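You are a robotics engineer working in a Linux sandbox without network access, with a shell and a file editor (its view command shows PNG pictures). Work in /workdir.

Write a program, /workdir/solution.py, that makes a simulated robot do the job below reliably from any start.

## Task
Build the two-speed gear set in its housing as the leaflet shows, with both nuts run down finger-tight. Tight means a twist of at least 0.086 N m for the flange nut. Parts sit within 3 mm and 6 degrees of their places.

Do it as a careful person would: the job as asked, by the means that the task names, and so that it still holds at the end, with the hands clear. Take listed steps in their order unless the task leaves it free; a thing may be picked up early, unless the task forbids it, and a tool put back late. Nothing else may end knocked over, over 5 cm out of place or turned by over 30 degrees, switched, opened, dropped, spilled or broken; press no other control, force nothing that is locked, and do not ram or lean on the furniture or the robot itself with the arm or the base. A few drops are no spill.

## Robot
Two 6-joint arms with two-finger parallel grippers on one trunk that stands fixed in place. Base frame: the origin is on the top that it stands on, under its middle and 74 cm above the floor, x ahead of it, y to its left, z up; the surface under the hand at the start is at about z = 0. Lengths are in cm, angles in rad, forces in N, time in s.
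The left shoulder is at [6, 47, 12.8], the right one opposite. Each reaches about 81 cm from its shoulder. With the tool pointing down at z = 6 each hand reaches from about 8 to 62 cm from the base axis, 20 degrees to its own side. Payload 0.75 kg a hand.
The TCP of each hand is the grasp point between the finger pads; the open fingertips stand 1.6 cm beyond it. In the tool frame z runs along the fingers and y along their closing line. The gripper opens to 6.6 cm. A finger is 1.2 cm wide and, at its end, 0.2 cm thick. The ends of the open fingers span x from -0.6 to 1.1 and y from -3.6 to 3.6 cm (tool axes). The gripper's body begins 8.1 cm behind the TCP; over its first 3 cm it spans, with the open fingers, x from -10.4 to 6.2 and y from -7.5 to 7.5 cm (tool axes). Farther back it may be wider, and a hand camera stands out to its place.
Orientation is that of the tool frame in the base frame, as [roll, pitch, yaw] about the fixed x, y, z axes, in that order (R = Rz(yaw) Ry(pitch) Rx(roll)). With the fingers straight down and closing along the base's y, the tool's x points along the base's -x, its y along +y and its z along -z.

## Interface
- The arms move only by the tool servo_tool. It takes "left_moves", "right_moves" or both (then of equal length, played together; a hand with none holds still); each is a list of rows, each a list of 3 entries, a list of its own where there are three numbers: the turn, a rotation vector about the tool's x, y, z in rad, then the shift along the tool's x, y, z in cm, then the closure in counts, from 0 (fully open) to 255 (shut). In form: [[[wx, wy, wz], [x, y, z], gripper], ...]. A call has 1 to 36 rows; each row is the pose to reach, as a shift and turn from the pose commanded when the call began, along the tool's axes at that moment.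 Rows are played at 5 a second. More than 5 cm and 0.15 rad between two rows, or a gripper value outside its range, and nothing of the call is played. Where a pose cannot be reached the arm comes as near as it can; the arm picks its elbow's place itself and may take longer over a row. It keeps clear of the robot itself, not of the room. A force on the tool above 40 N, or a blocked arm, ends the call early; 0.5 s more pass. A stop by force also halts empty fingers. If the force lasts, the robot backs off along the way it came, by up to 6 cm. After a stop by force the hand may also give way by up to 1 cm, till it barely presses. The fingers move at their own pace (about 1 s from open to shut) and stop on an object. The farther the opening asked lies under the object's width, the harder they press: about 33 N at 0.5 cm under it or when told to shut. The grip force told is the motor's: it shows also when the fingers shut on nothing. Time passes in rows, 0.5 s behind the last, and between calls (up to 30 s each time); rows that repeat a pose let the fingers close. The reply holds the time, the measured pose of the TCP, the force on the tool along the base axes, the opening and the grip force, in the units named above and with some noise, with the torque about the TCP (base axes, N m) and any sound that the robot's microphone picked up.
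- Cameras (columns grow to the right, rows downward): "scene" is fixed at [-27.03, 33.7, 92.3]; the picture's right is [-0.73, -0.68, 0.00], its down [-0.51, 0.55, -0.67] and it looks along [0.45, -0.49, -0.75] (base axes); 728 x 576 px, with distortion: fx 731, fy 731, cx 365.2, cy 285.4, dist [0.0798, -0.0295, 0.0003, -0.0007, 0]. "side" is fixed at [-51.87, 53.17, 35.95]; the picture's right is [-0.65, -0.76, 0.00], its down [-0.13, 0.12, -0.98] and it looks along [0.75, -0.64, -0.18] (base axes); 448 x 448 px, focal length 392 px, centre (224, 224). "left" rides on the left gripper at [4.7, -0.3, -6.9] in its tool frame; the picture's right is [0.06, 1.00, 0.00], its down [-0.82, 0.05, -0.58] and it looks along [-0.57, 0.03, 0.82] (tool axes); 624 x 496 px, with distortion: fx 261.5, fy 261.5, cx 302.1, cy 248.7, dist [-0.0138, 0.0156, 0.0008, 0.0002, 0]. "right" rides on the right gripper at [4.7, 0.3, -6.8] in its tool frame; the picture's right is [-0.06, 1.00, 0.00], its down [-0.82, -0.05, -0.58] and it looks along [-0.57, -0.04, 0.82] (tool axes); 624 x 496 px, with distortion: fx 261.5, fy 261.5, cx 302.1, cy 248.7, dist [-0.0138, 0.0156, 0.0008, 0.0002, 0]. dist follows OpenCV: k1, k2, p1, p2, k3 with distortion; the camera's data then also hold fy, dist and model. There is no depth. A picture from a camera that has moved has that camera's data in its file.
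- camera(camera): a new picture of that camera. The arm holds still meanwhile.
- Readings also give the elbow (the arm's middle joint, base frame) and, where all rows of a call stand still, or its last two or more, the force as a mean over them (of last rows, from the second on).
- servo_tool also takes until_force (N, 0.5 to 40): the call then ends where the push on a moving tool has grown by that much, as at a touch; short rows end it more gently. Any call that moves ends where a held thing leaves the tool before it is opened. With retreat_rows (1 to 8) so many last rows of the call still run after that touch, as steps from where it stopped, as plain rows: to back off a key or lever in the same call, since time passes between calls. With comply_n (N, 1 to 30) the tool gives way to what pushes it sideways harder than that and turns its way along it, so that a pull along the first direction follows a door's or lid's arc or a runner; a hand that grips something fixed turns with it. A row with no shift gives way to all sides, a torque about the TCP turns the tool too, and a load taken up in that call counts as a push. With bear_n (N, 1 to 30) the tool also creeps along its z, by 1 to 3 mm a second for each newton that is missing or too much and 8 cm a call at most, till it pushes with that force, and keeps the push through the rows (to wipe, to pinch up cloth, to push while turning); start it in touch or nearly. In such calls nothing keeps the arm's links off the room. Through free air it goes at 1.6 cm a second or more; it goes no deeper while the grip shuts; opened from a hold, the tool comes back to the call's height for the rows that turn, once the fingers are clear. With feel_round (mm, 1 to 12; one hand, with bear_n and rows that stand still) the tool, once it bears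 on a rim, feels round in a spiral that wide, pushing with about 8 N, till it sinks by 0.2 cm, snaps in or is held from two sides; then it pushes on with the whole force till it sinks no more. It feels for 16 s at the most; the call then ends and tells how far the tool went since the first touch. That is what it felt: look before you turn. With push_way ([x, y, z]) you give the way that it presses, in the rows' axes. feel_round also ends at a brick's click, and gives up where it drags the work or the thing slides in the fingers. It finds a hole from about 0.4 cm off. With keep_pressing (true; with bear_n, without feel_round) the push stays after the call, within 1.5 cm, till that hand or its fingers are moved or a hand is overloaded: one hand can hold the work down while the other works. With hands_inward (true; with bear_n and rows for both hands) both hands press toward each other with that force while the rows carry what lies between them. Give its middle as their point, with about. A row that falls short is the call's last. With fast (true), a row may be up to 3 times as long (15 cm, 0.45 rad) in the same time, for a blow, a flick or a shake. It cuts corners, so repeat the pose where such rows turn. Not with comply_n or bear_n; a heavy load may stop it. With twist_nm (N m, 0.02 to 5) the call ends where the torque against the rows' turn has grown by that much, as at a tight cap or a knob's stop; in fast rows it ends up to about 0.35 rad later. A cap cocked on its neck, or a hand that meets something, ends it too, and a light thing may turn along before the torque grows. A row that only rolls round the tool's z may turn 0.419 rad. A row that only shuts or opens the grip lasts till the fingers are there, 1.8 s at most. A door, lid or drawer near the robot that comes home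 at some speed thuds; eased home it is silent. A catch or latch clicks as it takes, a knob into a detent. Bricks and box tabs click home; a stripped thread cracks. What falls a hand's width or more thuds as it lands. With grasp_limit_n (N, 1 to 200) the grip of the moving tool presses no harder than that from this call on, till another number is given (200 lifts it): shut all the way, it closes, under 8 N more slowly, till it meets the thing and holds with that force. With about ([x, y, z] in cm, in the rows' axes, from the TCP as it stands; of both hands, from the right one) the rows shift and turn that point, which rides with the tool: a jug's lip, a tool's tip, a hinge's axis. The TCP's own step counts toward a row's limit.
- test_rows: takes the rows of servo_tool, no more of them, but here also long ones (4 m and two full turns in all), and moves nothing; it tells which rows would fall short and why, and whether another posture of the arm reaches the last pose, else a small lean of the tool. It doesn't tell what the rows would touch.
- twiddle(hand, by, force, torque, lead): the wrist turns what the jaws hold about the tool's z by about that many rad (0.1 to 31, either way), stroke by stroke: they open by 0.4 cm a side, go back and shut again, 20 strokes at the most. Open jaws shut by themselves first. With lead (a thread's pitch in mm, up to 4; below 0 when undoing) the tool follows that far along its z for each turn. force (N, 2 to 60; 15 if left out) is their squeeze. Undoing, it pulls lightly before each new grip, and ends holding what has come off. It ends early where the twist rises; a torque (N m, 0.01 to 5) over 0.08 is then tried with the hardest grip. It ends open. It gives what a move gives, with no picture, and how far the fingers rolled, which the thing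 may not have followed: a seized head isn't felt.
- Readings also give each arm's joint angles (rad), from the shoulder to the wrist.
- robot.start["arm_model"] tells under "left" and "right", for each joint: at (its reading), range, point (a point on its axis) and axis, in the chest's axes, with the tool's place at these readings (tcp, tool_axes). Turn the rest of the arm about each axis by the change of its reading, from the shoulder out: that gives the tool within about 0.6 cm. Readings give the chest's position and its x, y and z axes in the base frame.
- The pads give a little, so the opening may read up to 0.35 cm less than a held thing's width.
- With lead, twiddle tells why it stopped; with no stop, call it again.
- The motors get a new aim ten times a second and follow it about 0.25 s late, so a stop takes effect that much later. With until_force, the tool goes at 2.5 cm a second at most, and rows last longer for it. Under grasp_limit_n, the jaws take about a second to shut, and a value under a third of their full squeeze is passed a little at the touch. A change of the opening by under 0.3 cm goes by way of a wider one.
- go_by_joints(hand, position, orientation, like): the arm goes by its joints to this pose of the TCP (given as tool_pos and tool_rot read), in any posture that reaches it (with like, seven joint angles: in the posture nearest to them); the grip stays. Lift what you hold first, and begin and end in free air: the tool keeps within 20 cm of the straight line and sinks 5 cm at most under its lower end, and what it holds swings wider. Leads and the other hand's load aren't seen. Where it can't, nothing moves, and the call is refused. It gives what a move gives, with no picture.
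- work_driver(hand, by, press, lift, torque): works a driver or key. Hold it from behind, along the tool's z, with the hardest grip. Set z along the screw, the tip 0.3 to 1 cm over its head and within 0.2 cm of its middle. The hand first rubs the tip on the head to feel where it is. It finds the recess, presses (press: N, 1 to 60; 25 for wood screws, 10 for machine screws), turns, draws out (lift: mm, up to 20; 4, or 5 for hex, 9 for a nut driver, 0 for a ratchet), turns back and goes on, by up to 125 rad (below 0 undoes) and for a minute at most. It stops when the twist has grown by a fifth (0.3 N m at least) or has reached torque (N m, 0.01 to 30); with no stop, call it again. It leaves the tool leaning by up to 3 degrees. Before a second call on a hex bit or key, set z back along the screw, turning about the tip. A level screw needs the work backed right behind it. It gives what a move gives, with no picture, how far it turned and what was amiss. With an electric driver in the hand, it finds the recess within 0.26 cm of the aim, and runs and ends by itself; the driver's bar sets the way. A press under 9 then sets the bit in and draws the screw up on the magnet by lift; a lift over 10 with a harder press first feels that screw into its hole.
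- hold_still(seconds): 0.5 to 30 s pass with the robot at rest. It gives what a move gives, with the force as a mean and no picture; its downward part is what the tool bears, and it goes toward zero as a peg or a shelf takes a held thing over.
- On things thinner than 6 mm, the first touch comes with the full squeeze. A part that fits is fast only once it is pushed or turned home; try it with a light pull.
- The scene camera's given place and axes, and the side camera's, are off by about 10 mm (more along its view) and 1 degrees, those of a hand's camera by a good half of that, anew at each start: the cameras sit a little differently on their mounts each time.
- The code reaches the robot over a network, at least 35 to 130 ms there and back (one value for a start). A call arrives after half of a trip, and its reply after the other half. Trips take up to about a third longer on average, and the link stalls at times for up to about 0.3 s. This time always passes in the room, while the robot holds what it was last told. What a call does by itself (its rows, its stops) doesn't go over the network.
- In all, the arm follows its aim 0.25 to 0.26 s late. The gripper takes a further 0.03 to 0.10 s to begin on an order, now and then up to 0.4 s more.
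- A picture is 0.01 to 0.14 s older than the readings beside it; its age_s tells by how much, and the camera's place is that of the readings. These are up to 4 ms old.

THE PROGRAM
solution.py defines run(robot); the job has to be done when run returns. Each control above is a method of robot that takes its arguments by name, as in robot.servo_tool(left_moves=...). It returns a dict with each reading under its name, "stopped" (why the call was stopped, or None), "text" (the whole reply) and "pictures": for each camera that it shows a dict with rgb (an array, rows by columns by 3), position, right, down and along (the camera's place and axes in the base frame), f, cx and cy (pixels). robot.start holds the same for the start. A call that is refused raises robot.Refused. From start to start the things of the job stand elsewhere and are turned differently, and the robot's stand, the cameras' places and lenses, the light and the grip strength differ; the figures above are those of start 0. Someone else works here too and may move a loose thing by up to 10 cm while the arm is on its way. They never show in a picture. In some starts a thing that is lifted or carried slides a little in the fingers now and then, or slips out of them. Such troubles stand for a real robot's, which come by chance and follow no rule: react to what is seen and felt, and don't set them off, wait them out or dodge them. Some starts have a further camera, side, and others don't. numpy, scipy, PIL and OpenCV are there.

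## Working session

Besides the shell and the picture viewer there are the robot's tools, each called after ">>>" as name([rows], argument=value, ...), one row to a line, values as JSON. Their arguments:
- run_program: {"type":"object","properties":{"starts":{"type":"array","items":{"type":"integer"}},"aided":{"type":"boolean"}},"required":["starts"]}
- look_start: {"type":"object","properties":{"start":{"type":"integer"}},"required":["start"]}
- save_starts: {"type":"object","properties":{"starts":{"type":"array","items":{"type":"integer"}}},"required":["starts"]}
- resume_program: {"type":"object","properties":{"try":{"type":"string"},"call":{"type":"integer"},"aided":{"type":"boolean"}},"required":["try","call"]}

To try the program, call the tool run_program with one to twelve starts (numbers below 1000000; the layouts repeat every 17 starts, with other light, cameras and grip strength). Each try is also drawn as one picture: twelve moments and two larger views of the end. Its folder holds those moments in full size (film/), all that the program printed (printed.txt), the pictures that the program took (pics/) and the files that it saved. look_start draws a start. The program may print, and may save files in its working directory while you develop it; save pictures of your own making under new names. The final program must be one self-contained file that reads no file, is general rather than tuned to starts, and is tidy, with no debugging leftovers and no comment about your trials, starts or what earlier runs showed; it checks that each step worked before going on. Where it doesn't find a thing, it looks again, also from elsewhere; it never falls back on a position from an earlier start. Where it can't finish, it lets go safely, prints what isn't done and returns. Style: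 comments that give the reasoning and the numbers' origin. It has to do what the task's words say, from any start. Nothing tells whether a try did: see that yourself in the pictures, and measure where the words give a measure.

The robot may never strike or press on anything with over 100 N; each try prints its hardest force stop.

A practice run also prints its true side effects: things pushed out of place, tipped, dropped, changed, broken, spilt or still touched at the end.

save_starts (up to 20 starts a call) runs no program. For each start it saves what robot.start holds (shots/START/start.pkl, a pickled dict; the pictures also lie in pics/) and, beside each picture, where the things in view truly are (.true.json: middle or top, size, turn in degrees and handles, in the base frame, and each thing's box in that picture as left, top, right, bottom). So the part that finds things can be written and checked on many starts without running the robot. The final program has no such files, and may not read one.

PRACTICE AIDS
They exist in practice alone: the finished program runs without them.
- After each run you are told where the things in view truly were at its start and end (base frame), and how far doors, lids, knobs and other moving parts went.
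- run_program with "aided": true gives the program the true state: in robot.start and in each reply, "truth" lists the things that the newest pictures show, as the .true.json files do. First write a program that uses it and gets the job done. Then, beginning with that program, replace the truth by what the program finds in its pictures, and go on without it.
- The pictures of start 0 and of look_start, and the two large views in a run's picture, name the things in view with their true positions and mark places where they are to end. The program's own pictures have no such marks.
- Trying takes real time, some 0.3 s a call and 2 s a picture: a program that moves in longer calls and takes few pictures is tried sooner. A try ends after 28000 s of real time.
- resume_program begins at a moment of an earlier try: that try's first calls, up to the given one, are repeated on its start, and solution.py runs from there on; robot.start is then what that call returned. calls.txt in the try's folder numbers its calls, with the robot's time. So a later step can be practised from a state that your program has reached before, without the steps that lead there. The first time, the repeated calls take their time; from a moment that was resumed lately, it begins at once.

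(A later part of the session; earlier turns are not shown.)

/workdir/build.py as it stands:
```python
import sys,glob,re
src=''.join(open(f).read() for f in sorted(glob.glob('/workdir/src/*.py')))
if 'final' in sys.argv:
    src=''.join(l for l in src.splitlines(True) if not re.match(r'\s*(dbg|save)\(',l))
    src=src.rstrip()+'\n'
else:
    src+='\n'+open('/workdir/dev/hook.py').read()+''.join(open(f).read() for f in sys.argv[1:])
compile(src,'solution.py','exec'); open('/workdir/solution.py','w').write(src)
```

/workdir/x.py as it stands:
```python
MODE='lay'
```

```bash
cd /workdir; cp -r src src_032; ./sm 032 | grep -v "^#\([0-9]\|1[0-4]\)@[^!<W]*$" | cut -c1-420; grep -h leaflet runs/032*/dbg.txt; grep -h pressed runs/032*/dbg.txt | sed -E 's/ +/ /g' | awk '{print}' | cut -c1-70 | head -24
```

```text
== 032_start67

#9@242,408s shift_rail/L c0.7 p0.15 h-60 e.82 e.79. H.73 H.80 b7.79 W7.40 H.78 b5.46 W5.02 H.73 b3.47 H.71(-4,7,0|113,67,-0) H.61(-6,8,1|134,96,-1) S.85(-0.0,0.0,1.2|-1,-16)
#11@286,481s small_driven_gear/L c1.6 p0.00 h-76 e.84 e.87. H.85 b10.94 H.81 b7.46 W6.88 H.83 S.80(-0.1,0.3,0.0|-4,0)
#15@366,615s flange_nut/L c0.7 p0.00 h-60 e.83 e.92. H.72 H.79 b10.44 z10.30. z10.18.. z10.07. z10.05. z9.80.. z9.73. z9.54.. t1.4/0.25 S.86(-0.2,0.3,-0.6|23,-3)
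#16@434,741s <434 RELAY 104.602 0.463 0.835 left [14.  0.] 0.0 0.0> e.87 e.90. b0.09 flange_nut/R c0.8 p0.00 h60 e.80 e.85. H.94 H.98(1,-1,-1|-31,-55,-11) H.94 b10.50 z10.39. z10.25. z10.12. z9.97. z9.82.. z9.69. z9.59. t1.4/0.21 S.87(0.1,0.2,0.5|-13,12)
#17@512,896s
== 032_start68

#4@134,235s small_drive_gear/L c1.7 p0.30 h90 e.86 e.84.. H.92 H.84 b9.33 W8.72 H.87 b8.27 W7.69 H.90 b7.03 W6.45 H.90 b6.08 W5.47 H.90 b3.68 H.73 S.70(-0.7,-0.1,1.3|-9,-3)
#11@285,472s <285 RELAY 6.491 0.764 0.751 left [14.  4.] 0.0 0.0> e.86 e.81. small_driven_gear/R c0.8 p0.00 h76 e.86 e.84... H.77 H.80 H.72 S.90(0.1,0.1,1.3|-13,-18)
#15@377,615s flange_nut/R c0.8 p0.00 h60 e.87 e.86. H.75 H.83 b10.52 z10.35. z10.24. z10.12. z9.98.. z9.86. z9.70... z9.58. t1.5/0.38 S.87(-0.1,0.2,-0.1|2,17)
#16@446,737s flange_nut/R c0.8 p0.00 h60 e.84 e.10 !!450 the flange nut is not between the fingers; flange_nut/R c0.9 p0.00 h60 e- <452 GONE > flange_nut/R c0.8 p0.00 h60 e.86 e.84. H.94(-0,-2,0|3,3,-11) H.98 b10.53 z10.35.. z10.21. z10.09.. z9.98. z9.85. z9.71.. z9.55. t1.5/0.30 S.88(0.1,0.0,-0.1|6,5)
#17@522,870s
== 032_start72

#3@114,196s output_shaft/L c0.3 p0.00 h-90 e.78 e.80.. H.76 H.77 b2.89 W2.86 H.79(-4,1,0|13,61,-1) H.78(-4,1,0|13,60,-1) b2.00 H.83 S.87(-0.2,-0.2,0.8|3,-4)
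#7@201,321s shift_collar/R c0.9 p0.15 h75 e.83 e.85. H.85 H.94 b9.26 W8.79 H.88 b4.92 H.85 H.83 S.80(-0.1,0.1,-0.0|-20,13)
#15@361,554s flange_nut/L c1.0 p0.00 h-60 e.88 e.91. H.74 H.74 b10.51 z10.34.. z10.18. z10.06. z9.94.. z9.79. z9.66.. z9.54. t1.5/0.22 S.85(-0.1,0.3,-0.4|18,-9)
#16@429,675s <429 RELAY 110.635 1.187 0.709 right [ 18. -28.] 0.0 0.15> e.90 e.83.. b-0.09 flange_nut/R c0.7 p0.00 h60 e.81 e.93. H.94 H.97 b10.47 s0.74 z10.28. s0.74 z10.21. z10.11. z9.96. z9.82.. z9.71. z9.57. t1.4/0.26 S.86(-0.1,0.1,0.1|-13,8)
#17@507,812s
== 032_start74

#15@361,580s flange_nut/R c0.7 p0.00 h60 e.76 e.82. H.85 H.96 b10.46 z10.30. z10.20. z10.13.. z10.04.. z9.89. s0.66 z9.81. z9.62. t1.4/0.29 S.84(-0.0,0.6,1.1|-22,25)
#16@430,700s flange_nut/R c1.2 p0.00 h60 e.81 e.96. H.93 H.96 b10.50 z10.35.. z10.23. z10.13. z9.97.. z9.82. z9.71. z9.60. t1.4/0.30 S.84(0.2,0.1,0.6|19,0)
#17@497,819s
== 032_start76

#1@75,152s ball_bearing/R c1.4 p0.15 h-90 e- <77 GONE > ball_bearing/R c2.1 p0.30 h60 e.89 e.89. H.91(-1,-1,2|-24,40,0) H.90(-1,-1,2|-23,37,0) H.93(1,0,1|23,-42,-0) H.93(1,0,1|25,-44,-0) b2.27 W2.04 H.93 S.93(0.4,0.2,0.1|-5,-14)
#3@119,223s output_shaft/L c2.5 p0.45 h-75 e.85 e.77. H.83 H.81 b2.69 W2.15 H.72 S.80(-0.2,-0.2,1.7|-1,-4)
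#4@135,249s small_drive_gear/L c2.1 p0.30 h90 e.81 e.79. <142 SLIP> !!142 the left arm was stopped on its way; small_drive_gear/L c2.0 p0.30 h90 e.81 e.79.. H.82 H.85 b8.05 W7.43 H.88 b3.67 H.79 S.77(1.0,0.3,1.6|-2,6)
#11@295,482s <295 RELAY 5.087 0.26 0.808 left [18.  0.] 0.0 0.0> e.83 e.81. b0.03 small_driven_gear/R c0.8 p0.00 h75 e.85 e.86. H.80 H.78 H.78 S.86(0.0,0.3,0.8|18,15)
#12@325,532s bearing_plate/R c0.3 p0.00 h90 e.90 e.70. H.65(1,-1,-3|-4,1,-3) H.60(1,-0,-4|-4,7,0) H.66 H.66 b10.35 W9.76 H.64(1,0,-1|-2,-40,6) H.64(1,0,-1|-1,-40,6) H.69 H.67 S.75(0.1,0.5,0.2|0,-1)
#13@344,564s ball_bearing/L c1.5 p0.30 h-60 e.89 e.93.. H.96 b10.95 H.97 b10.00 W9.37 H.00 b9.33 H.00 S.96(0.0,0.6,0.1|-0,3)
#15@390,631s flange_nut/R c0.7 p0.00 h60 e.88 e.86. H.94(-1,-0,-2|-23,41,-14) H.97(-0,0,-2|-18,30,-16) H.94 b10.41 z10.26.. z10.14.. z10.07.. z9.93... z9.80. s0.74 z9.66. z9.53.. t1.4/0.26 S.89(-0.4,-0.1,-0.5|-20,3)
#16@462,755s <462 RELAY 104.573 2.307 0.879 left [42. -4.] 0.0 0.45> e.89 e.93. flange_nut/R c0.9 p0.00 h60 e.89 e.87. H.94 H.97 b10.41 s0.70 z10.23. z9.99. s0.69 z9.97. z9.82.. z9.70.. z9.59. z9.45.. t1.4/0.26 S.90(-0.0,0.1,-0.1|-14,11)
#17@543,902s
== 032_start80

#6@187,330s spacer_sleeve/R c0.9 p0.00 h75 e.83 e.88. H.89 H.79 b10.19 W9.48 H.75 H.88 S.95(-0.1,-0.5,0.9|17,8)
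#12@306,510s bearing_plate/R c0.4 p0.00 h90 e.91 e.75. H.71 H.70 H.69 H.67 b10.26 W9.65 H.68 H.68 H.66 H.66 S.74(0.1,-0.1,0.2|3,3)
#15@365,606s flange_nut/L c0.7 p0.00 h-60 e.84 e.94.. H.80 H.68 H.68 b10.46 z10.35. z10.30. z10.15.. z10.03. z9.85.. z9.72.. z9.60. t1.4/0.34 S.80(0.1,0.1,0.3|11,-15)
#16@435,732s <435 RELAY 104.563 0.731 0.836 left [14.  0.] 0.0 0.0> e.89 e.90.. b-0.02 flange_nut/R c0.8 p0.00 h60 e.84 e.88. H.81 H.93 b10.58 z10.35. z10.19. z10.07. z9.93. z9.81. z9.65. z9.54. t1.5/0.35 S.87(-0.0,0.1,-0.2|9,28) S.90(-0.1,0.0,-0.0|2,-1)
#17@515,876s
[28 59s] leaflet 1.0 160 [53.55  2.35  0.76] 0.049
[28 58s] leaflet 0.974 115 [54.09 -6.09  0.21] 0.1
[28 53s] leaflet 1.0 133 [54.95 -0.47  0.59] 0.01
[28 57s] leaflet 1.0 110 [55.7  -4.56  0.21] 0.02
[28 54s] leaflet 1.0 133 [ 53.42 -22.37   0.7 ] -0.161
[28 58s] leaflet 1.0 152 [52.5   1.29  0.75] -0.13
[78 156s] pressed [-0.35 -0.22 -6.97 1.7 -1.94 -0.19]
[98 188s] pressed [-0.57 -0.12 -7.03 -4.47 -5.25 -0.65]
[343 579s] pressed [-0.49 -0.37 -6.95 -3.33 -9. -1.92]
[363 612s] pressed [-2. -0.04 -7.62 -1.22 -8.17 2.07]
[76 152s] pressed [-0.89 -0.59 -7.17 1.61 -0. -2.3 ]
[95 180s] pressed [-0.11 -0.69 -7.37 0.03 -3.02 -1.17]
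[353 583s] pressed [ -2.34 0.84 -8.19 1.12 -12.95 2.86]
[374 612s] pressed [ -7.65 -0.1 -7.93 -1.21 -26.95 -4.82]
[72 141s] pressed [ 0.49 -0.26 -7.26 3.22 4.87 0.05]
[93 169s] pressed [-0.75 0.87 -7.08 -4.09 -4.67 -1.79]
[338 524s] pressed [-0.85 -0.1 -7.04 -0.03 -2.2 0.29]
[358 552s] pressed [ -1.12 0.05 -7.21 -1.58 -10.14 0.08]
[82 172s] pressed [-0.49 0.34 -6.8 0.75 -5.25 2.49]
[102 203s] pressed [ -4.57 0.68 -8.31 -2.28 -17.48 -6.42]
[337 546s] pressed [ -4.46 -0.34 -8.56 3.38 -18.78 -7.46]
[358 577s] pressed [ -6.91 -0.1 -8.05 1.25 -19.2 3.43]
[72 150s] pressed [-1.76 -0.11 -7.49 0.65 -5.26 -0.71]
[96 192s] pressed [ 1.08 0.36 -7.76 4.19 -6.94 -1.37]
[365 599s] pressed [ -4.29 0.48 -8.42 1.4 -19.07 -4.56]
[387 628s] pressed [ -7.15 0.59 -8.14 -4.27 -20.68 -1.75]
[81 175s] pressed [ 0.47 -0.81 -7.42 5.27 2.86 -1.05]
[100 203s] pressed [ 0.02 0.17 -7.73 -5.36 -4.84 -0. ]
[342 575s] pressed [-1.34 1.61 -7.29 -2.59 -9.9 0.98]
[362 603s] pressed [-1.88 -0.13 -8.45 -7.63 -9.79 -1.82]
```

```bash
cd /workdir && W=170 ./lg 032_start76 | awk -F'[][ ]' '$2>=352 && $2<=368'; W=170 ./lg 032_start68 | awk -F'[][ ]' '$2>=446 && $2<=458'; C=2 python dev/show.py 032_start76 1.3 0 359 361
```

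```text
[352 577s] bring 2.168 [0.1 0.6 0.2 1.4 -1.4 4.6] 3.08
[352 577s] fly left [31.0 -7.8 14.1] room 1.52 z 14.363 2
[354 581s] sight 0.917 120 [0.1 0.2 0.1 -0.2 1.1 0.3]
[354 581s] held 0.957 117 [0.5 -0.5 0.2 -2.1 -8.7 0.0] 3.08 ERR [1.5 -2.4 -0.3] tilt1 yaw0
[355 584s] bring 10.5 [-0.4 0.2 4.5 -1.4 -1.3 1.4] 3.08
[356 584s] sight 0.944 125 [0.3 0.1 -0.3 1.2 2.0 -0.5]
[356 584s] held 0.974 117 [0.1 -0.1 -0.1 0.9 -2.8 0.0] 3.08 ERR [1.6 -2.2 -0.7] tilt0 yaw0
[357 585s] bring 9.65 [0.2 -0.3 3.5 -4.1 -6.0 1.7] 3.08
[358 591s] wiggle 9.495 [1.1 -0.0 -1.2 3.0 4.9 2.0] 3.08
[359 591s] sight 0.929 112 [0.1 0.1 -0.3 2.2 1.7 -0.3]
[359 591s] held 1.0 117 [-0.1 0.1 0.1 1.9 1.4 -0.0] 3.08 ERR [1.9 -2.0 -0.3] tilt0 yaw0
[360 592s] bring 8.7 [0.9 -0.6 6.3 -4.5 -3.0 1.1] 3.08
[361 592s] sight 0.938 112 [0.4 -0.1 -0.1 1.0 2.0 -0.6]
[361 592s] held 1.0 117 [0.1 -0.1 0.1 -16.1 -16.7 0.3] 3.08 ERR [1.8 -2.0 -0.0] tilt2 yaw0
[365 599s] pressed [-4.3 0.5 -8.4 1.4 -19.1 -4.6]
[368 602s] sight 0.888 116 [0.5 0.0 0.1 0.9 2.2 -0.5]
[368 602s] seated 0.962 105 [0.0 0.6 0.1 -0.1 3.1 1310.9] ERR [1.4 -2.1 0.1] tilt0 yaw0
[368 602s] TRUTH ['ball bearing [31.1, -7.9] z[9.0, 10.0] tilt0 yaw166.0', 'ball bearing [31.0, -7.9] z[1.9, 2.9] tilt0 yaw46.0']
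[368 602s] STATE 14
[368 602s] STEP ball bearing left 2.483 pitch 0.45 place -74.851
[368 602s] fly left [26.2 17.7 7.4] room 1.648 z 13.676 2
[446 737s] sight 0.967 121 [-0.0 0.3 0.1 0.2 2.3 0.7]
[446 737s] seated 0.871 116 [-0.1 0.2 -0.1 1.8 17.2 -2908.9] ERR [5.6 0.7 0.1] tilt0 yaw0
[446 737s] TRUTH ['flange nut [31.0, -2.2] z[9.5, 10.5] tilt0 yaw-77.0']
[446 737s] STATE 16
[446 737s] STEP flange nut right 0.827 pitch 0.0 place 60.07
[446 737s] fly right [48.2 -9.8 6.6] room 2.034 z 15.022 2
[448 740s] examine [(0.84, 110, ([ 0.1 , 0.02, 0.04, 0. , -0. , 0.05]))]
[450 743s] examine [(0.1, 93, ([-1.1 , -0.51, 0.01, 0. , -0. , 0. ]))]
[450 743s] TROUBLE the flange nut is not between the fingers ['flange nut [31.0, -2.2] z[9.5, 10.5] tilt0 yaw-77.0']
[450 743s] STEP flange nut right 0.934 pitch 0.0 place 60.07
[450 743s] fly right [47.4 -10.4 6.7] room 4.714 z 11.7 2
[452 747s] examine []
[452 747s] GONE
[452 747s] fly right [44.7 -13.9 15.1] room 5.0 z 11.7 2
[454 751s] found flange nut [47.7 -20.2 0.1] 0.881
[454 751s] STEP flange nut right 0.784 pitch 0.0 place 60.07
[454 751s] fly right [47.6 -19.2 6.7] room 5.0 z 15.199 2
[456 754s] examine [(0.86, 110, ([-0.02, 0.01, -0.08, 0.01, -0. , -0.01]))]
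[458 756s] examine [(0.84, 116, ([-0.01, -0.04, 0.06, -0. , -0. , 0. ]))]
[458 756s] grasp off [1.2 -0.8 -1.2 4.8 -2.3 -0.3]
```

View /workdir/v/a.png

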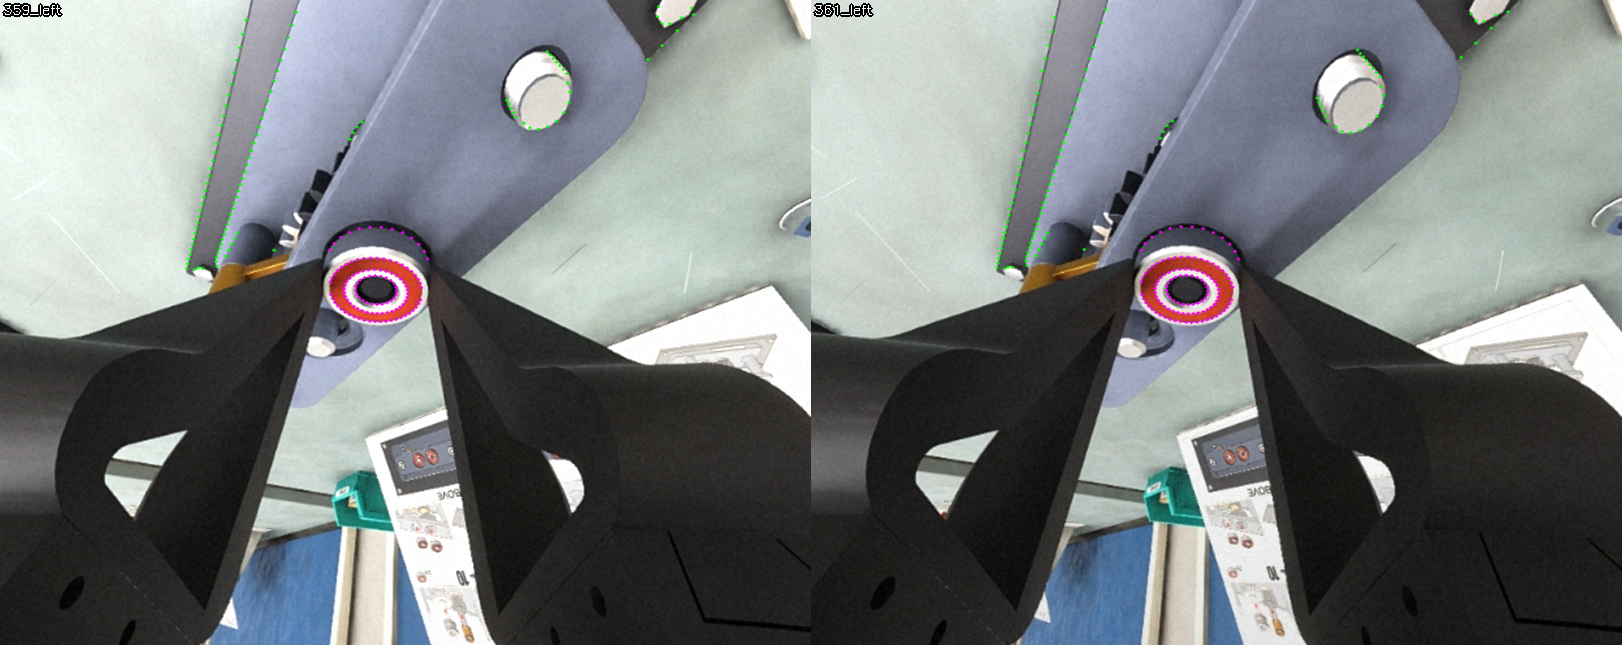

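```bash
cd /workdir && sed -i "s/out+=' H%s'%('%.2f'%v\[0\])\[1:\]/out+=' H%s'%('%.2f'%min(v[0],.99))[1:]/" sm && echo "MODE='drop'" > x.py && python build.py dev/x_drop.py x.py
```

```text
(no output)
```

>>> run_program(starts=[69,70,71,78], aided=true)

```text
start 69: the program ran to its end; ended at 1911 s after 771 calls; force stops 1, the hardest at 45 N; side effects: none; picture: runs/033_start69/film.png
truly, at the start (base frame, cm): ball bearing middle [26.2, 33.5, 0.5], turned -130.0 degrees; ball bearing middle [35.1, 45.0, 0.5], turned 134.0 degrees; ball bearing middle [41.6, 28.2, 0.5], turned -51.0 degrees; ball bearing middle [6.3, 31.0, 0.5], turned 90.0 degrees; input shaft middle [36.0, 32.5, 5.0], turned -25.0 degrees; output shaft middle [36.0, 27.5, 5.0], turned -12.0 degrees; small drive gear middle [17.1, 27.2, 0.7], turned -16.0 degrees; large driven gear middle [15.7, -10.1, 0.7], turned -92.0 degrees; large drive gear middle [20.5, -29.0, 0.7], turned 56.0 degrees; small driven gear middle [35.7, 12.4, 0.7], turned -69.0 degrees; spacer sleeve middle [30.3, -23.6, 1.0], turned 48.0 degrees; grooved shift collar middle [36.9, -27.2, 1.0], turned -109.0 degrees; shift fork middle [44.0, -35.0, 1.2], turned 81.0 degrees; shift rail middle [36.0, 22.5, 3.8], turned 92.0 degrees; bearing plate middle [36.3, -6.8, 0.5], turned -103.0 degrees; flange nut middle [42.6, 15.9, 0.5], turned -120.0 degrees
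truly, at the end (base frame, cm): ball bearing middle [26.0, 7.1, 2.4], turned -10.0 degrees; ball bearing middle [26.0, 2.9, 2.4], turned 64.0 degrees; ball bearing middle [41.6, 28.2, 0.5], turned -51.0 degrees; ball bearing middle [6.3, 31.0, 0.5], turned 90.0 degrees; input shaft middle [26.0, 7.0, 6.1], turned 15.0 degrees; output shaft middle [26.0, 3.0, 6.1], turned -67.0 degrees; small drive gear middle [23.8, 12.3, 4.3], turned -84.0 degrees; large driven gear middle [15.7, -10.1, 0.7], turned -92.0 degrees; large drive gear middle [20.5, -29.0, 0.7], turned 56.0 degrees; small driven gear middle [35.7, 12.4, 0.7], turned -69.0 degrees; spacer sleeve middle [30.3, -23.6, 1.0], turned 48.0 degrees; grooved shift collar middle [36.9, -27.2, 1.0], turned -109.0 degrees; shift fork middle [44.0, -35.0, 1.2], turned 81.0 degrees; shift rail middle [36.0, 22.5, 3.8], turned 92.0 degrees; bearing plate middle [36.3, -6.8, 0.5], turned -103.0 degrees; flange nut middle [42.6, 15.9, 0.5], turned -120.0 degrees
Stopped: not found: small drive gear. Not fitted: small drive gear, large driven gear, spacer sleeve, shift collar, shift fork, shift rail, large drive gear, small driven gear, bearing plate, ball bearing, ball bearing, flange nut, flange nut.
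calls 771 sim 1911.0 real 2072 cpu 851

start 70: the program ran to its end; ended at 2328 s after 644 calls; force stops 0; side effects: none; picture: runs/033_start70/film.png
truly, at the start (base frame, cm): ball bearing middle [26.3, 11.6, 0.5], turned -144.0 degrees; ball bearing middle [10.0, 9.4, 0.5], turned -179.0 degrees; ball bearing middle [18.8, 17.1, 0.5], turned -72.0 degrees; ball bearing middle [8.6, 18.0, 0.5], turned 25.0 degrees; input shaft middle [36.0, 17.5, 5.0], turned -25.0 degrees; output shaft middle [36.0, 12.5, 5.0], turned -12.0 degrees; small drive gear middle [41.8, 0.1, 0.7], turned -90.0 degrees; large driven gear middle [29.6, -37.8, 0.7], turned -175.0 degrees; large drive gear middle [13.0, -16.2, 0.7], turned 32.0 degrees; small driven gear middle [25.6, 25.8, 0.7], turned 34.0 degrees; spacer sleeve middle [37.7, -13.2, 1.0], turned 169.0 degrees; grooved shift collar middle [7.5, -30.9, 1.0], turned 95.0 degrees; shift fork middle [28.2, -45.1, 1.2], turned -4.0 degrees; shift rail middle [36.0, 7.5, 3.8], turned 92.0 degrees; bearing plate middle [40.3, -31.4, 0.5], turned -88.0 degrees; flange nut middle [15.3, 3.0, 0.5], turned -70.0 degrees
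truly, at the end (base frame, cm): ball bearing middle [26.3, 11.8, 0.5], turned -142.0 degrees; ball bearing middle [10.0, 9.4, 0.5], turned -179.0 degrees; ball bearing middle [26.0, -7.9, 2.4], turned 49.0 degrees; ball bearing middle [26.0, -12.1, 2.4], turned 10.0 degrees; input shaft middle [26.0, -7.9, 6.1], turned -15.0 degrees; output shaft middle [28.8, -3.9, 6.5], turned -31.0 degrees; small drive gear middle [41.8, 0.1, 0.7], turned -90.0 degrees; large driven gear middle [29.6, -37.8, 0.7], turned -175.0 degrees; large drive gear middle [13.0, -16.2, 0.7], turned 32.0 degrees; small driven gear middle [25.6, 25.8, 0.7], turned 34.0 degrees; spacer sleeve middle [37.7, -13.2, 1.0], turned 169.0 degrees; grooved shift collar middle [7.5, -30.9, 1.0], turned 95.0 degrees; shift fork middle [28.2, -45.1, 1.2], turned -4.0 degrees; shift rail middle [36.0, 7.5, 3.8], turned 92.0 degrees; bearing plate middle [40.3, -31.4, 0.5], turned -88.0 degrees; flange nut middle [15.3, 3.0, 0.5], turned -70.0 degrees
Stopped: not found: output shaft. Not fitted: output shaft, small drive gear, large driven gear, spacer sleeve, shift collar, shift fork, shift rail, large drive gear, small driven gear, bearing plate, ball bearing, ball bearing, flange nut, flange nut.
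calls 644 sim 2328.0 real 2722 cpu 1392

start 71: the program ran to its end; ended at 669 s after 202 calls; force stops 0; side effects: none; picture: runs/033_start71/film.png
truly, at the start (base frame, cm): ball bearing middle [30.1, 36.6, 0.5], turned -79.0 degrees; ball bearing middle [28.6, 25.6, 0.5], turned 47.0 degrees; ball bearing middle [40.5, 41.9, 0.5], turned 123.0 degrees; ball bearing middle [5.0, 27.2, 0.5], turned 72.0 degrees; input shaft middle [36.0, 32.5, 5.0], turned -25.0 degrees; output shaft middle [36.0, 27.5, 5.0], turned -12.0 degrees; small drive gear middle [43.8, 17.0, 0.7], turned 161.0 degrees; large driven gear middle [11.7, -7.4, 0.7], turned -37.0 degrees; large drive gear middle [25.9, -18.1, 0.7], turned -180.0 degrees; small driven gear middle [14.9, 16.9, 0.7], turned -127.0 degrees; spacer sleeve middle [38.1, -15.0, 1.0], turned 44.0 degrees; grooved shift collar middle [33.0, -13.9, 1.0], turned -1.0 degrees; shift fork middle [17.6, -26.4, 1.2], turned -4.0 degrees; shift rail middle [36.0, 22.5, 3.8], turned 92.0 degrees; bearing plate middle [49.3, -27.0, 0.5], turned 5.0 degrees; flange nut middle [15.0, 11.0, 0.5], turned -53.0 degrees
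truly, at the end (base frame, cm): ball bearing middle [30.1, 36.6, 0.5], turned -79.0 degrees; ball bearing middle [28.6, 25.6, 0.5], turned 47.0 degrees; ball bearing middle [26.0, 2.9, 2.4], turned -12.0 degrees; ball bearing middle [26.0, 7.1, 2.4], turned -123.0 degrees; input shaft middle [35.8, 36.1, 1.9], turned 9.0 degrees; output shaft middle [36.0, 27.5, 5.0], turned -12.0 degrees; small drive gear middle [43.8, 17.0, 0.7], turned 161.0 degrees; large driven gear middle [11.7, -7.4, 0.7], turned -37.0 degrees; large drive gear middle [25.9, -18.1, 0.7], turned -180.0 degrees; small driven gear middle [14.9, 16.9, 0.7], turned -127.0 degrees; spacer sleeve middle [38.1, -15.0, 1.0], turned 44.0 degrees; grooved shift collar middle [33.0, -13.9, 1.0], turned -1.0 degrees; shift fork middle [17.6, -26.4, 1.2], turned -4.0 degrees; shift rail middle [36.0, 22.5, 3.8], turned 92.0 degrees; bearing plate middle [49.3, -27.0, 0.5], turned 5.0 degrees; flange nut middle [15.0, 11.0, 0.5], turned -53.0 degrees
Stopped: the input shaft is not in the fingers. Not fitted: input shaft, output shaft, small drive gear, large driven gear, spacer sleeve, shift collar, shift fork, shift rail, large drive gear, small driven gear, bearing plate, ball bearing, ball bearing, flange nut, flange nut.
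calls 202 sim 668.7 real 891 cpu 395

start 78: the program ran to its end; ended at 2333 s after 658 calls; force stops 0; side effects: none; picture: runs/033_start78/film.png
truly, at the start (base frame, cm): ball bearing middle [45.9, 34.3, 0.5], turned 166.0 degrees; ball bearing middle [46.2, 18.4, 0.5], turned -14.0 degrees; ball bearing middle [14.5, 23.0, 0.5], turned 92.0 degrees; ball bearing middle [13.6, 12.8, 0.5], turned -59.0 degrees; input shaft middle [41.0, 27.5, 5.0], turned -25.0 degrees; output shaft middle [41.0, 22.5, 5.0], turned -12.0 degrees; small drive gear middle [46.2, 9.5, 0.7], turned 36.0 degrees; large driven gear middle [33.4, -34.6, 0.7], turned -42.0 degrees; large drive gear middle [29.3, -19.5, 0.7], turned -86.0 degrees; small driven gear middle [28.6, 30.0, 0.7], turned 121.0 degrees; spacer sleeve middle [19.4, -33.8, 1.0], turned 2.0 degrees; grooved shift collar middle [14.4, -17.4, 1.0], turned 83.0 degrees; shift fork middle [52.6, -23.3, 1.2], turned 86.0 degrees; shift rail middle [41.0, 17.5, 3.8], turned 92.0 degrees; bearing plate middle [42.2, -19.0, 0.5], turned 74.0 degrees; flange nut middle [41.5, 0.1, 0.5], turned 112.0 degrees
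truly, at the end (base frame, cm): ball bearing middle [45.9, 34.3, 0.5], turned 166.0 degrees; ball bearing middle [46.2, 18.4, 0.5], turned -14.0 degrees; ball bearing middle [31.0, 2.1, 2.4], turned -46.0 degrees; ball bearing middle [31.0, -2.1, 2.4], turned -89.0 degrees; input shaft middle [31.0, 2.1, 6.1], turned -29.0 degrees; output shaft middle [33.7, 4.8, 6.5], turned -59.0 degrees; small drive gear middle [46.2, 9.5, 0.7], turned 36.0 degrees; large driven gear middle [33.4, -34.6, 0.7], turned -42.0 degrees; large drive gear middle [29.3, -19.5, 0.7], turned -86.0 degrees; small driven gear middle [28.6, 30.0, 0.7], turned 121.0 degrees; spacer sleeve middle [19.4, -33.8, 1.0], turned 2.0 degrees; grooved shift collar middle [14.4, -17.4, 1.0], turned 83.0 degrees; shift fork middle [52.6, -23.3, 1.2], turned 86.0 degrees; shift rail middle [41.0, 17.5, 3.8], turned 92.0 degrees; bearing plate middle [42.2, -19.0, 0.5], turned 74.0 degrees; flange nut middle [41.5, 0.1, 0.5], turned 112.0 degrees
Stopped: not found: output shaft. Not fitted: output shaft, small drive gear, large driven gear, spacer sleeve, shift collar, shift fork, shift rail, large drive gear, small driven gear, bearing plate, ball bearing, ball bearing, flange nut, flange nut.
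calls 658 sim 2333.4 real 2704 cpu 1389
```

```bash
cd /workdir; ./sm 033 | grep -v "^#\([0-9]\|1[0-6]\)@[^!<]*$" | cut -c1-800
```

```text
== 033_start69

#0@45,98s ball_bearing/L c0.5 p0.00 h75 e.83 e.88. <54 DROP ball bearing 0.507 [30.18 25.61  5.42]> y0.38 C0.38 ball_bearing/L c0.6 p0.00 h75 e.82 e.89. H.88 H.94 H.94 S.91(0.7,0.3,0.3|13,4)
#2@99,179s input_shaft/L c0.3 p0.00 h-75 e.83 input_shaft/L c0.3 p0.00 h-75 e.82 e.80. <110 DROP input shaft 0 [36.08 32.4   4.26]> input_shaft/L c0.3 p0.00 h-75 e.16 <113 GONE > y0.73 C0.55 <117 RELAY 7.637 1.253 4.779 left [26. 32.] 1.63 1.571> e.65 e.89.. !!123 the input shaft is not in the fingers; y0.74 C0.56 <128 RELAY 8.697 2.137 4.779 left [26. 32.] 1.63 1.571> e.74 e.82. <135 SLIP> !!135 the left arm was stopped on its way; y0.75 C0.71 input_shaft/L c4.8 p0.92 h15 e.86 e.80.. H.55(12,0,2|3,-132,-5) H.80(19,0,1|4,-258,-25) H.71 H.71 b2.05 H.83 S.78(0.4,-0.4,0.6|-2,2)
#3@157,376s output_shaft/L c0.3 p0.00 h-90 e.79 e.71.. <167 DROP output shaft 0 [35.97 27.03  7.82]> output_shaft/L c0.3 p0.00 h-90 e.11 <170 GONE > y0.34 C0.24 y0.53 C0.26 y0.17 y0.31 C0.15 y0.19 y0.20 y0.17 y0.14 y0.27 C0.27 y0.12 y0.13 y0.21 y0.16 y0.13 y0.19 y0.09 y0.00 y0.10 y0.37 C0.18 y0.18 y0.18 y0.33 C0.00 y0.09 y0.11 y0.15 y0.00 y0.00 y0.20 !!247 not found: output shaft; y0.37 C0.32 y0.51 C0.15 y0.36 C0.36 y0.23 y0.19 y0.12 y0.19 y0.18 output_shaft/L c5.1 p0.92 h15 e.66 <275 >> servo_tool ['stopped in row 8 (left hand): the force on the tool passed its limit at 45 N (the readings are from after the stop); > !!275 the hand was stopped on its way down to the output shaft; <275 RELAY 6.828 1.998 4.765 left [22. 32.] 1.63 1.571> e.44 e.39.. output_shaft/L c4.8 p0.92 h15 e.56 e.53. s0
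#4@302,972s small_drive_gear/L c0.4 p0.00 h-76 e.78 e.80. <311 DROP small drive gear 0.694 [23.71 12.4  11.64]> y0.00 y0.09 y0.00 y0.00 y0.11 y0.09 y0.15 y0.14 y0.00 y0.00 y0.00 y0.00 y0.00 y0.00 y0.00 y0.00 y0.00 y0.00 y0.19 y0.00 y0.00 y0.00 y0.00 y0.00 y0.00 y0.00 y0.00 y0.00 !!377 not found: small drive gear; y0.00 y0.11 y0.00 y0.00 y0.12 y0.10 y0.12 y0.08 y0.00 y0.00 y0.08 y0.00 y0.00 y0.00 y0.00 y0.00 y0.00 y0.00 y0.16 y0.00 y0.00 y0.00 y0.00 y0.00 y0.00 y0.00 y0.00 y0.00 !!442 not found: small drive gear; y0.00 y0.11 y0.00 y0.00 y0.13 y0.11 y0.12 y0.16 y0.00 y0.00 y0.00 y0.00 y0.00 y0.00 y0.00 y0.00 y0.17 y0.00 y0.14 y0.00 y0.00 y0.00 y0.00 y0.00 y0.00 y0.00 y0.00 y0.00 !!507 not found: small drive gear; y0.00 y0.00 y0.00 y0.00 y0.12 y0.08 y0.00 y0.00 y0.00 y0.00 y0.10 y0.00 y0.00 y
== 033_start70

#1@87,166s ball_bearing/L c1.7 p0.30 h-60 e.89 e.95.. !!94 the ball bearing is not in the fingers; ball_bearing/L c1.8 p0.30 h-60 e.84 e.95. H.91 H.96 H.95 S.95(0.3,-0.1,-0.2|-3,5)
#3@134,234s output_shaft/L c1.9 p0.30 h-75 e.77 e.76... <145 DROP output shaft 0.612 [28.75 -3.45  5.9 ]> output_shaft/L c1.9 p0.30 h-75 e.11 <148 GONE > y0.19 y0.00 y0.15 y0.12 y0.17 y0.15 y0.15 y0.16 y0.14 y0.20 y0.10 y0.19 y0.17 y0.30 C0.26 y0.18 y0.16 y0.27 C0.16 y0.20 y0.17 y0.25 y0.25 C0.03 y0.16 y0.34 C0.12 y0.12 y0.12 y0.00 y0.12 y0.27 C0.12 !!225 not found: output shaft; y0.17 y0.16 y0.13 y0.07 y0.19 y0.19 y0.20 y0.00 y0.18 y0.21 y0.14 y0.20 y0.20 y0.25 y0.16 y0.16 y0.17 y0.15 y0.15 y0.31 C0.11 y0.19 y0.32 C0.09 y0.12 y0.17 y0.17 y0.10 y0.00 y0.28 C0.15 !!296 not found: output shaft; y0.15 y0.16 y0.18 y0.17 y0.15 y0.13 y0.17 y0.00 y0.00 y0.19 y0.20 y0.20 y0.24 y0.27 C0.27 y0.00 y0.19 y0.15 y0.14 y0.10 y0.26 C0.01 y0.18 y0.30 C0.02 y0.19 y0.17 y0.00 y0.18 y0.00 y0.18 !!367 not foun
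== 033_start71

#2@81,157s input_shaft/L c0.3 p0.00 h-75 e.85 input_shaft/L c0.3 p0.00 h-75 e.86 e.85. <92 DROP input shaft 0 [35.44 32.1   5.17]> input_shaft/L c0.3 p0.00 h-75 e.32 <95 GONE > y0.33 C0.58 <99 RELAY 7.754 1.051 4.722 left [14. 32.] 1.63 1.571> e.73 e.95. <105 SLIP> b5.93 !!105 the input shaft is not in the fingers; y0.25 y0.19 y0.42 C0.43 y0.10 <117 RELAY 8.656 1.953 4.722 left [14. 32.] 1.63 1.571> e.83 e.93.. <124 SLIP> b6.33 !!124 the input shaft is not in the fingers; y0.27 C0.22 y0.00 y0.47 C0.53 <136 RELAY 7.541 2.998 4.722 left [14. 32.] 1.63 1.571> e.75 <138 RELAY 9.995 3.292 4.722 left [14. 32.] 1.63 1.571> e.77 e.93.. !!144 the input shaft is not in the fingers; y0.69 C0.32 y0.21 y0.53 C0.54 <156 RELAY 10.774 4.071 4.722 left [14. 32.] 1.63 1.571> e.74 e.95. !!161 the input shaft
== 033_start78

#0@88,168s ball_bearing/L c0.5 p0.00 h75 e.90 e.90.. <98 DROP ball bearing 0.207 [17.74 18.87  4.31]> ball_bearing/L c0.6 p0.00 h75 e.85 e.88. H.93 H.96 b2.09 H.95 S.95(0.4,0.3,-0.3|3,1)
#3@160,275s output_shaft/L c0.7 p0.00 h-90 e.75 e.70. <169 DROP output shaft 0.69 [33.68  4.87  7.18]> output_shaft/L c0.7 p0.00 h-90 e.12 <172 GONE > y0.16 y0.19 y0.16 y0.22 y0.17 y0.14 y0.22 y0.13 y0.18 y0.11 y0.19 y0.00 y0.23 y0.27 C0.09 y0.00 y0.19 y0.15 y0.23 y0.11 y0.16 y0.00 y0.23 y0.24 y0.00 y0.12 y0.11 y0.17 y0.16 !!239 not found: output shaft; y0.20 y0.19 y0.18 y0.16 y0.20 y0.13 y0.20 y0.00 y0.19 y0.08 y0.18 y0.00 y0.22 y0.23 y0.15 y0.08 y0.16 y0.12 y0.13 y0.15 y0.00 y0.27 C0.16 y0.20 y0.00 y0.13 y0.00 y0.09 y0.15 !!305 not found: output shaft; y0.16 y0.15 y0.14 y0.17 y0.15 y0.12 y0.17 y0.23 y0.17 y0.13 y0.19 y0.00 y0.21 y0.18 y0.00 y0.00 y0.17 y0.10 y0.17 y0.17 y0.00 y0.22 y0.00 y0.19 y0.16 y0.14 y0.14 y0.15 !!371 not found: output shaft; y0.12 y0.18 y0.18 y0.14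 y0.18 y0.13 y0.1
```

```bash
cd /workdir && for f in runs/*/dbg.txt; do awk -v f=$(basename $(dirname $f)) '/STEP|RELAY|LAY/{s=$0} /left the tool/{getline n; getline m; print f, substr(s,1,50), "|", substr($0,1,60), "|", substr(n,1,170)}' $f; done | sed -E 's/ +/ /g; s/>> servo_tool//' | cut -c1-290; W=200 ./lg 033_start70 | awk -F'[][ ]' '$2>=89 && $2<=95'; W=200 ./lg 033_start71 | awk -F'[][ ]' '$2>=97 && $2<=106'
```

```text
018_start15 [2 0s] STEP output shaft left 0.645 pitch 0.0 plac | [10 219s]  stopped in row 1 (left hand): the | [10 219s] Traceback (most recent call last):
024_start3 [60 126s] STEP ball bearing left 0.468 pitch 0.0 p | [67 139s]  ['heard: thud', 'stopped in row 9 | [67 139s] TROUBLE the left arm was stopped on its way ['ball bearing [30.1, 36.6] z[0.0, 1.0] tilt0 yaw-79.0', 'ball bearing [28.6, 25.6] z[0.0, 1.0] tilt0 yaw47.0', 'bal
026_start34 [165 286s] STEP spacer sleeve right 0.67 pitch 0.0 | [173 300s]  ['stopped in row 9 (right hand): | [173 300s] TROUBLE the right arm was stopped on its way ['spacer sleeve [34.4, -45.7] z[-0.1, 2.3] tilt90 yaw-157.0']
029_start4 [99 189s] STEP input shaft left 5.013 pitch 0.92 p | [107 221s]  ['stopped in row 8 (left hand): | [107 221s] TROUBLE the left arm was stopped on its way ['input shaft [15.0, 28.8] z[-0.6, 2.2] tilt93 yaw145.0']
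030_start59 [435 720s] STEP flange nut right 0.981 pitch 0.0 p | [442 736s]  ['stopped in row 6 (right hand): | [442 736s] TROUBLE the flange nut is not in the fingers ['flange nut [52.1, 1.4] z[0.0, 1.0] tilt0 yaw-73.0']
030_start59 [447 751s] STEP flange nut right 0.987 pitch 0.0 p | [455 768s]  ['stopped in row 6 (right hand): | [455 768s] TROUBLE the flange nut is not in the fingers ['flange nut [52.1, 1.4] z[0.0, 1.0] tilt0 yaw-73.0']
030_start59 [460 785s] STEP flange nut right 1.038 pitch 0.0 p | [468 801s]  ['stopped in row 6 (right hand): | [468 801s] TROUBLE the flange nut is not in the fingers ['flange nut [52.1, 1.4] z[0.0, 1.0] tilt0 yaw-73.0']
030_start59 [473 817s] STEP flange nut right 0.989 pitch 0.0 p | [480 833s]  ['stopped in row 6 (right hand): | [480 833s] TROUBLE the flange nut is not in the fingers ['flange nut [52.1, 1.4] z[0.0, 1.0] tilt0 yaw-73.0']
030_start60 [111 193s] STEP small drive gear left 0.393 pitch | [118 202s]  ['stopped in row 3 (left hand): | [118 202s] TROUBLE the left arm was stopped on its way ['small drive gear [12.6, 18.7] z[0.0, 1.4] tilt0 yaw-161.0']
030_start61 [413 646s] STEP flange nut right 0.788 pitch 0.0 p | [434 679s]  ['stopped in row 4 (right hand): | [435 681s] stroke 0.651 twist 0.07 -0.05 0.0 []
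030_start61 [454 741s] STEP flange nut right 0.716 pitch 0.0 p | [460 755s]  ['stopped in row 6 (right hand): | [460 755s] TROUBLE the flange nut is not in the fingers ['flange nut [31.0, 7.8] z[9.5, 10.5] tilt0 yaw-73.0']
030_start61 [465 771s] STEP flange nut right 0.705 pitch 0.0 p | [472 786s]  ['stopped in row 6 (right hand): | [472 786s] TROUBLE the flange nut is not in the fingers ['flange nut [31.0, 7.8] z[9.5, 10.5] tilt0 yaw-73.0']
030_start61 [477 802s] STEP flange nut right 0.714 pitch 0.0 p | [483 817s]  ['stopped in row 6 (right hand): | [483 817s] TROUBLE the flange nut is not in the fingers ['flange nut [31.0, 7.8] z[9.5, 10.5] tilt0 yaw-73.0']
030_start61 [488 833s] STEP flange nut right 0.713 pitch 0.0 p | [495 850s]  ['stopped in row 6 (right hand): | [495 850s] TROUBLE the flange nut is not in the fingers ['flange nut [31.0, 7.8] z[9.5, 10.5] tilt0 yaw-73.0']
030_start61 [500 865s] STEP flange nut right 0.732 pitch 0.0 p | [507 882s]  ['stopped in row 6 (right hand): | [507 882s] TROUBLE the flange nut is not in the fingers ['flange nut [31.0, 7.8] z[9.5, 10.5] tilt0 yaw-73.0']
030_start61 [512 897s] STEP flange nut right 0.715 pitch 0.0 p | [518 912s]  ['stopped in row 6 (right hand): | [518 912s] TROUBLE the flange nut is not in the fingers ['flange nut [31.0, 7.8] z[9.5, 10.5] tilt0 yaw-73.0']
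030_start62 [257 382s] STEP small driven gear left 1.521 pitch | [266 399s]  ['stopped in row 11 (left hand): | [266 399s] TROUBLE the left arm was stopped on its way ['small driven gear [48.9, 2.8] z[0.0, 1.4] tilt0 yaw65.0']
031_start63 [298 480s] STEP bearing plate right 0.674 pitch 0. | [305 496s]  ['stopped in row 16 (right hand) | [305 496s] TROUBLE the right arm was stopped on its way ['bearing plate [40.8, -4.6] z[0.1, 6.3] tilt127 yaw-85.0']
031_start64 [263 417s] STEP small driven gear left 0.838 pitch | [270 430s]  ['stopped in row 6 (left hand): | [270 430s] TROUBLE the small driven gear is not in the fingers ['small driven gear [10.6, 14.8] z[0.0, 1.4] tilt0 yaw133.0']
032_start76 [135 249s] STEP small drive gear left 2.112 pitch | [142 260s]  ['stopped in row 8 (left hand): | [142 260s] TROUBLE the left arm was stopped on its way ['small drive gear [18.0, 22.5] z[0.0, 1.4] tilt0 yaw-74.0']
033_start69 [128 264s] RELAY 8.697 2.137 4.779 left [26. 32.] | [135 303s]  ['stopped in row 4 (left hand): | [135 303s] TROUBLE the left arm was stopped on its way ['input shaft [31.4, 34.7] z[-0.5, 2.2] tilt94 yaw-135.0']
033_start71 [99 189s] RELAY 7.754 1.051 4.722 left [14. 32.] 1 | [105 220s]  ['stopped in row 4 (left hand): | [105 220s] bring 5.427 [13.72 1.39 5.03 -2.07 1.4 5.65] 0.0
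033_start71 [117 268s] RELAY 8.656 1.953 4.722 left [14. 32.] | [124 304s]  ['stopped in row 5 (left hand): | [124 304s] bring 5.77 [11.61 -0.47 5.64 -3.72 -4.1 5.89] 0.0
033_start71 [173 536s] RELAY 11.771 5.069 4.722 left [14. 32.] | [179 571s]  ['stopped in row 6 (left hand): | [179 571s] bring 5.492 [ 1.13 0.73 0.6 -3.84 -2.57 3.36] 0.0
[89 173s] examine [(0.89, 133, ([ 0.01, -0.16, -0.04, -0. , 0. , -0. ]))]
[91 175s] examine [(0.95, 125, ([ 0.01, -0.01, 0.02, -0. , -0. , 0. ]))]
[91 175s] grasp off [-1.7 -0.4 -1.8 -0.5 -5.1 -2.6]
[92 176s] grasp off [-1.0 -1.0 0.0 2.2 -1.4 0.0]
[93 178s] gripped 3.06 [0.4 -1.7 0.2 -2.9 -1.0 -2.7]
[94 180s] bring 2.098 [0.2 0.4 0.4 -1.6 -3.1 1.4] 0.0
[94 180s] TROUBLE the ball bearing is not in the fingers ['ball bearing [26.3, 11.8] z[0.0, 1.0] tilt0 yaw-142.0', 'ball bearing [10.0, 9.4] z[0.0, 1.0] tilt0 yaw-179.0', 'ball bearing [26.0, -7.9] z[
[95 180s] fly left [24.4 15.2 14.7] room 5.0 z 5.625 2
[97 178s] strays [(0.33, ([35.99, 38.31, 1.07]), 1.63), (0.3, ([35.24, 41.17, 2.3 ]), 1.63)] ['input shaft [36.0, 36.0] z[-0.8, 4.6] tilt110 yaw6.0']
[97 178s] fly left [36.0 33.8 10.9] room 2.921 z 15.72 2
[99 189s] checked 0.577 0.406 [35.3 32.2 2.8] [0.1 0.9 -0.3] ERR [-2.8 0.9 -3.8] tilt110 yaw16
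[99 189s] RELAY 7.754 1.051 4.722 left [14.0 32.0] 1.63 1.571
[99 189s] fly left [36.1 40.2 6.4] room 3.019 z 10.926 2
[101 214s] examine [(0.73, 185, ([-0.25, -0.11, -0.21, -0.01, -0. , -0.02]))]
[103 217s] examine [(0.95, 132, ([-0.11, -0.01, -0.04, 0. , 0.01, 0.01]))]
[103 217s] grasp off [0.5 -2.0 -0.7 -3.5 4.4 2.3]
[104 219s] gripped 1.28 [-0.3 -1.2 -0.7 1.5 5.0 7.7]
[105 220s] >> servo_tool ['stopped in row 4 (left hand): the held thing left the tool; the commanded pose is now the measured one']
[105 220s] bring 5.427 [13.7 1.4 5.0 -2.1 1.4 5.7] 0.0
[105 220s] TROUBLE the input shaft is not in the fingers ['input shaft [35.6, 35.8] z[-0.8, 4.7] tilt111 yaw8.0']
[106 221s] fly left [31.3 34.2 15.6] room 3.132 z 5.611 2
```

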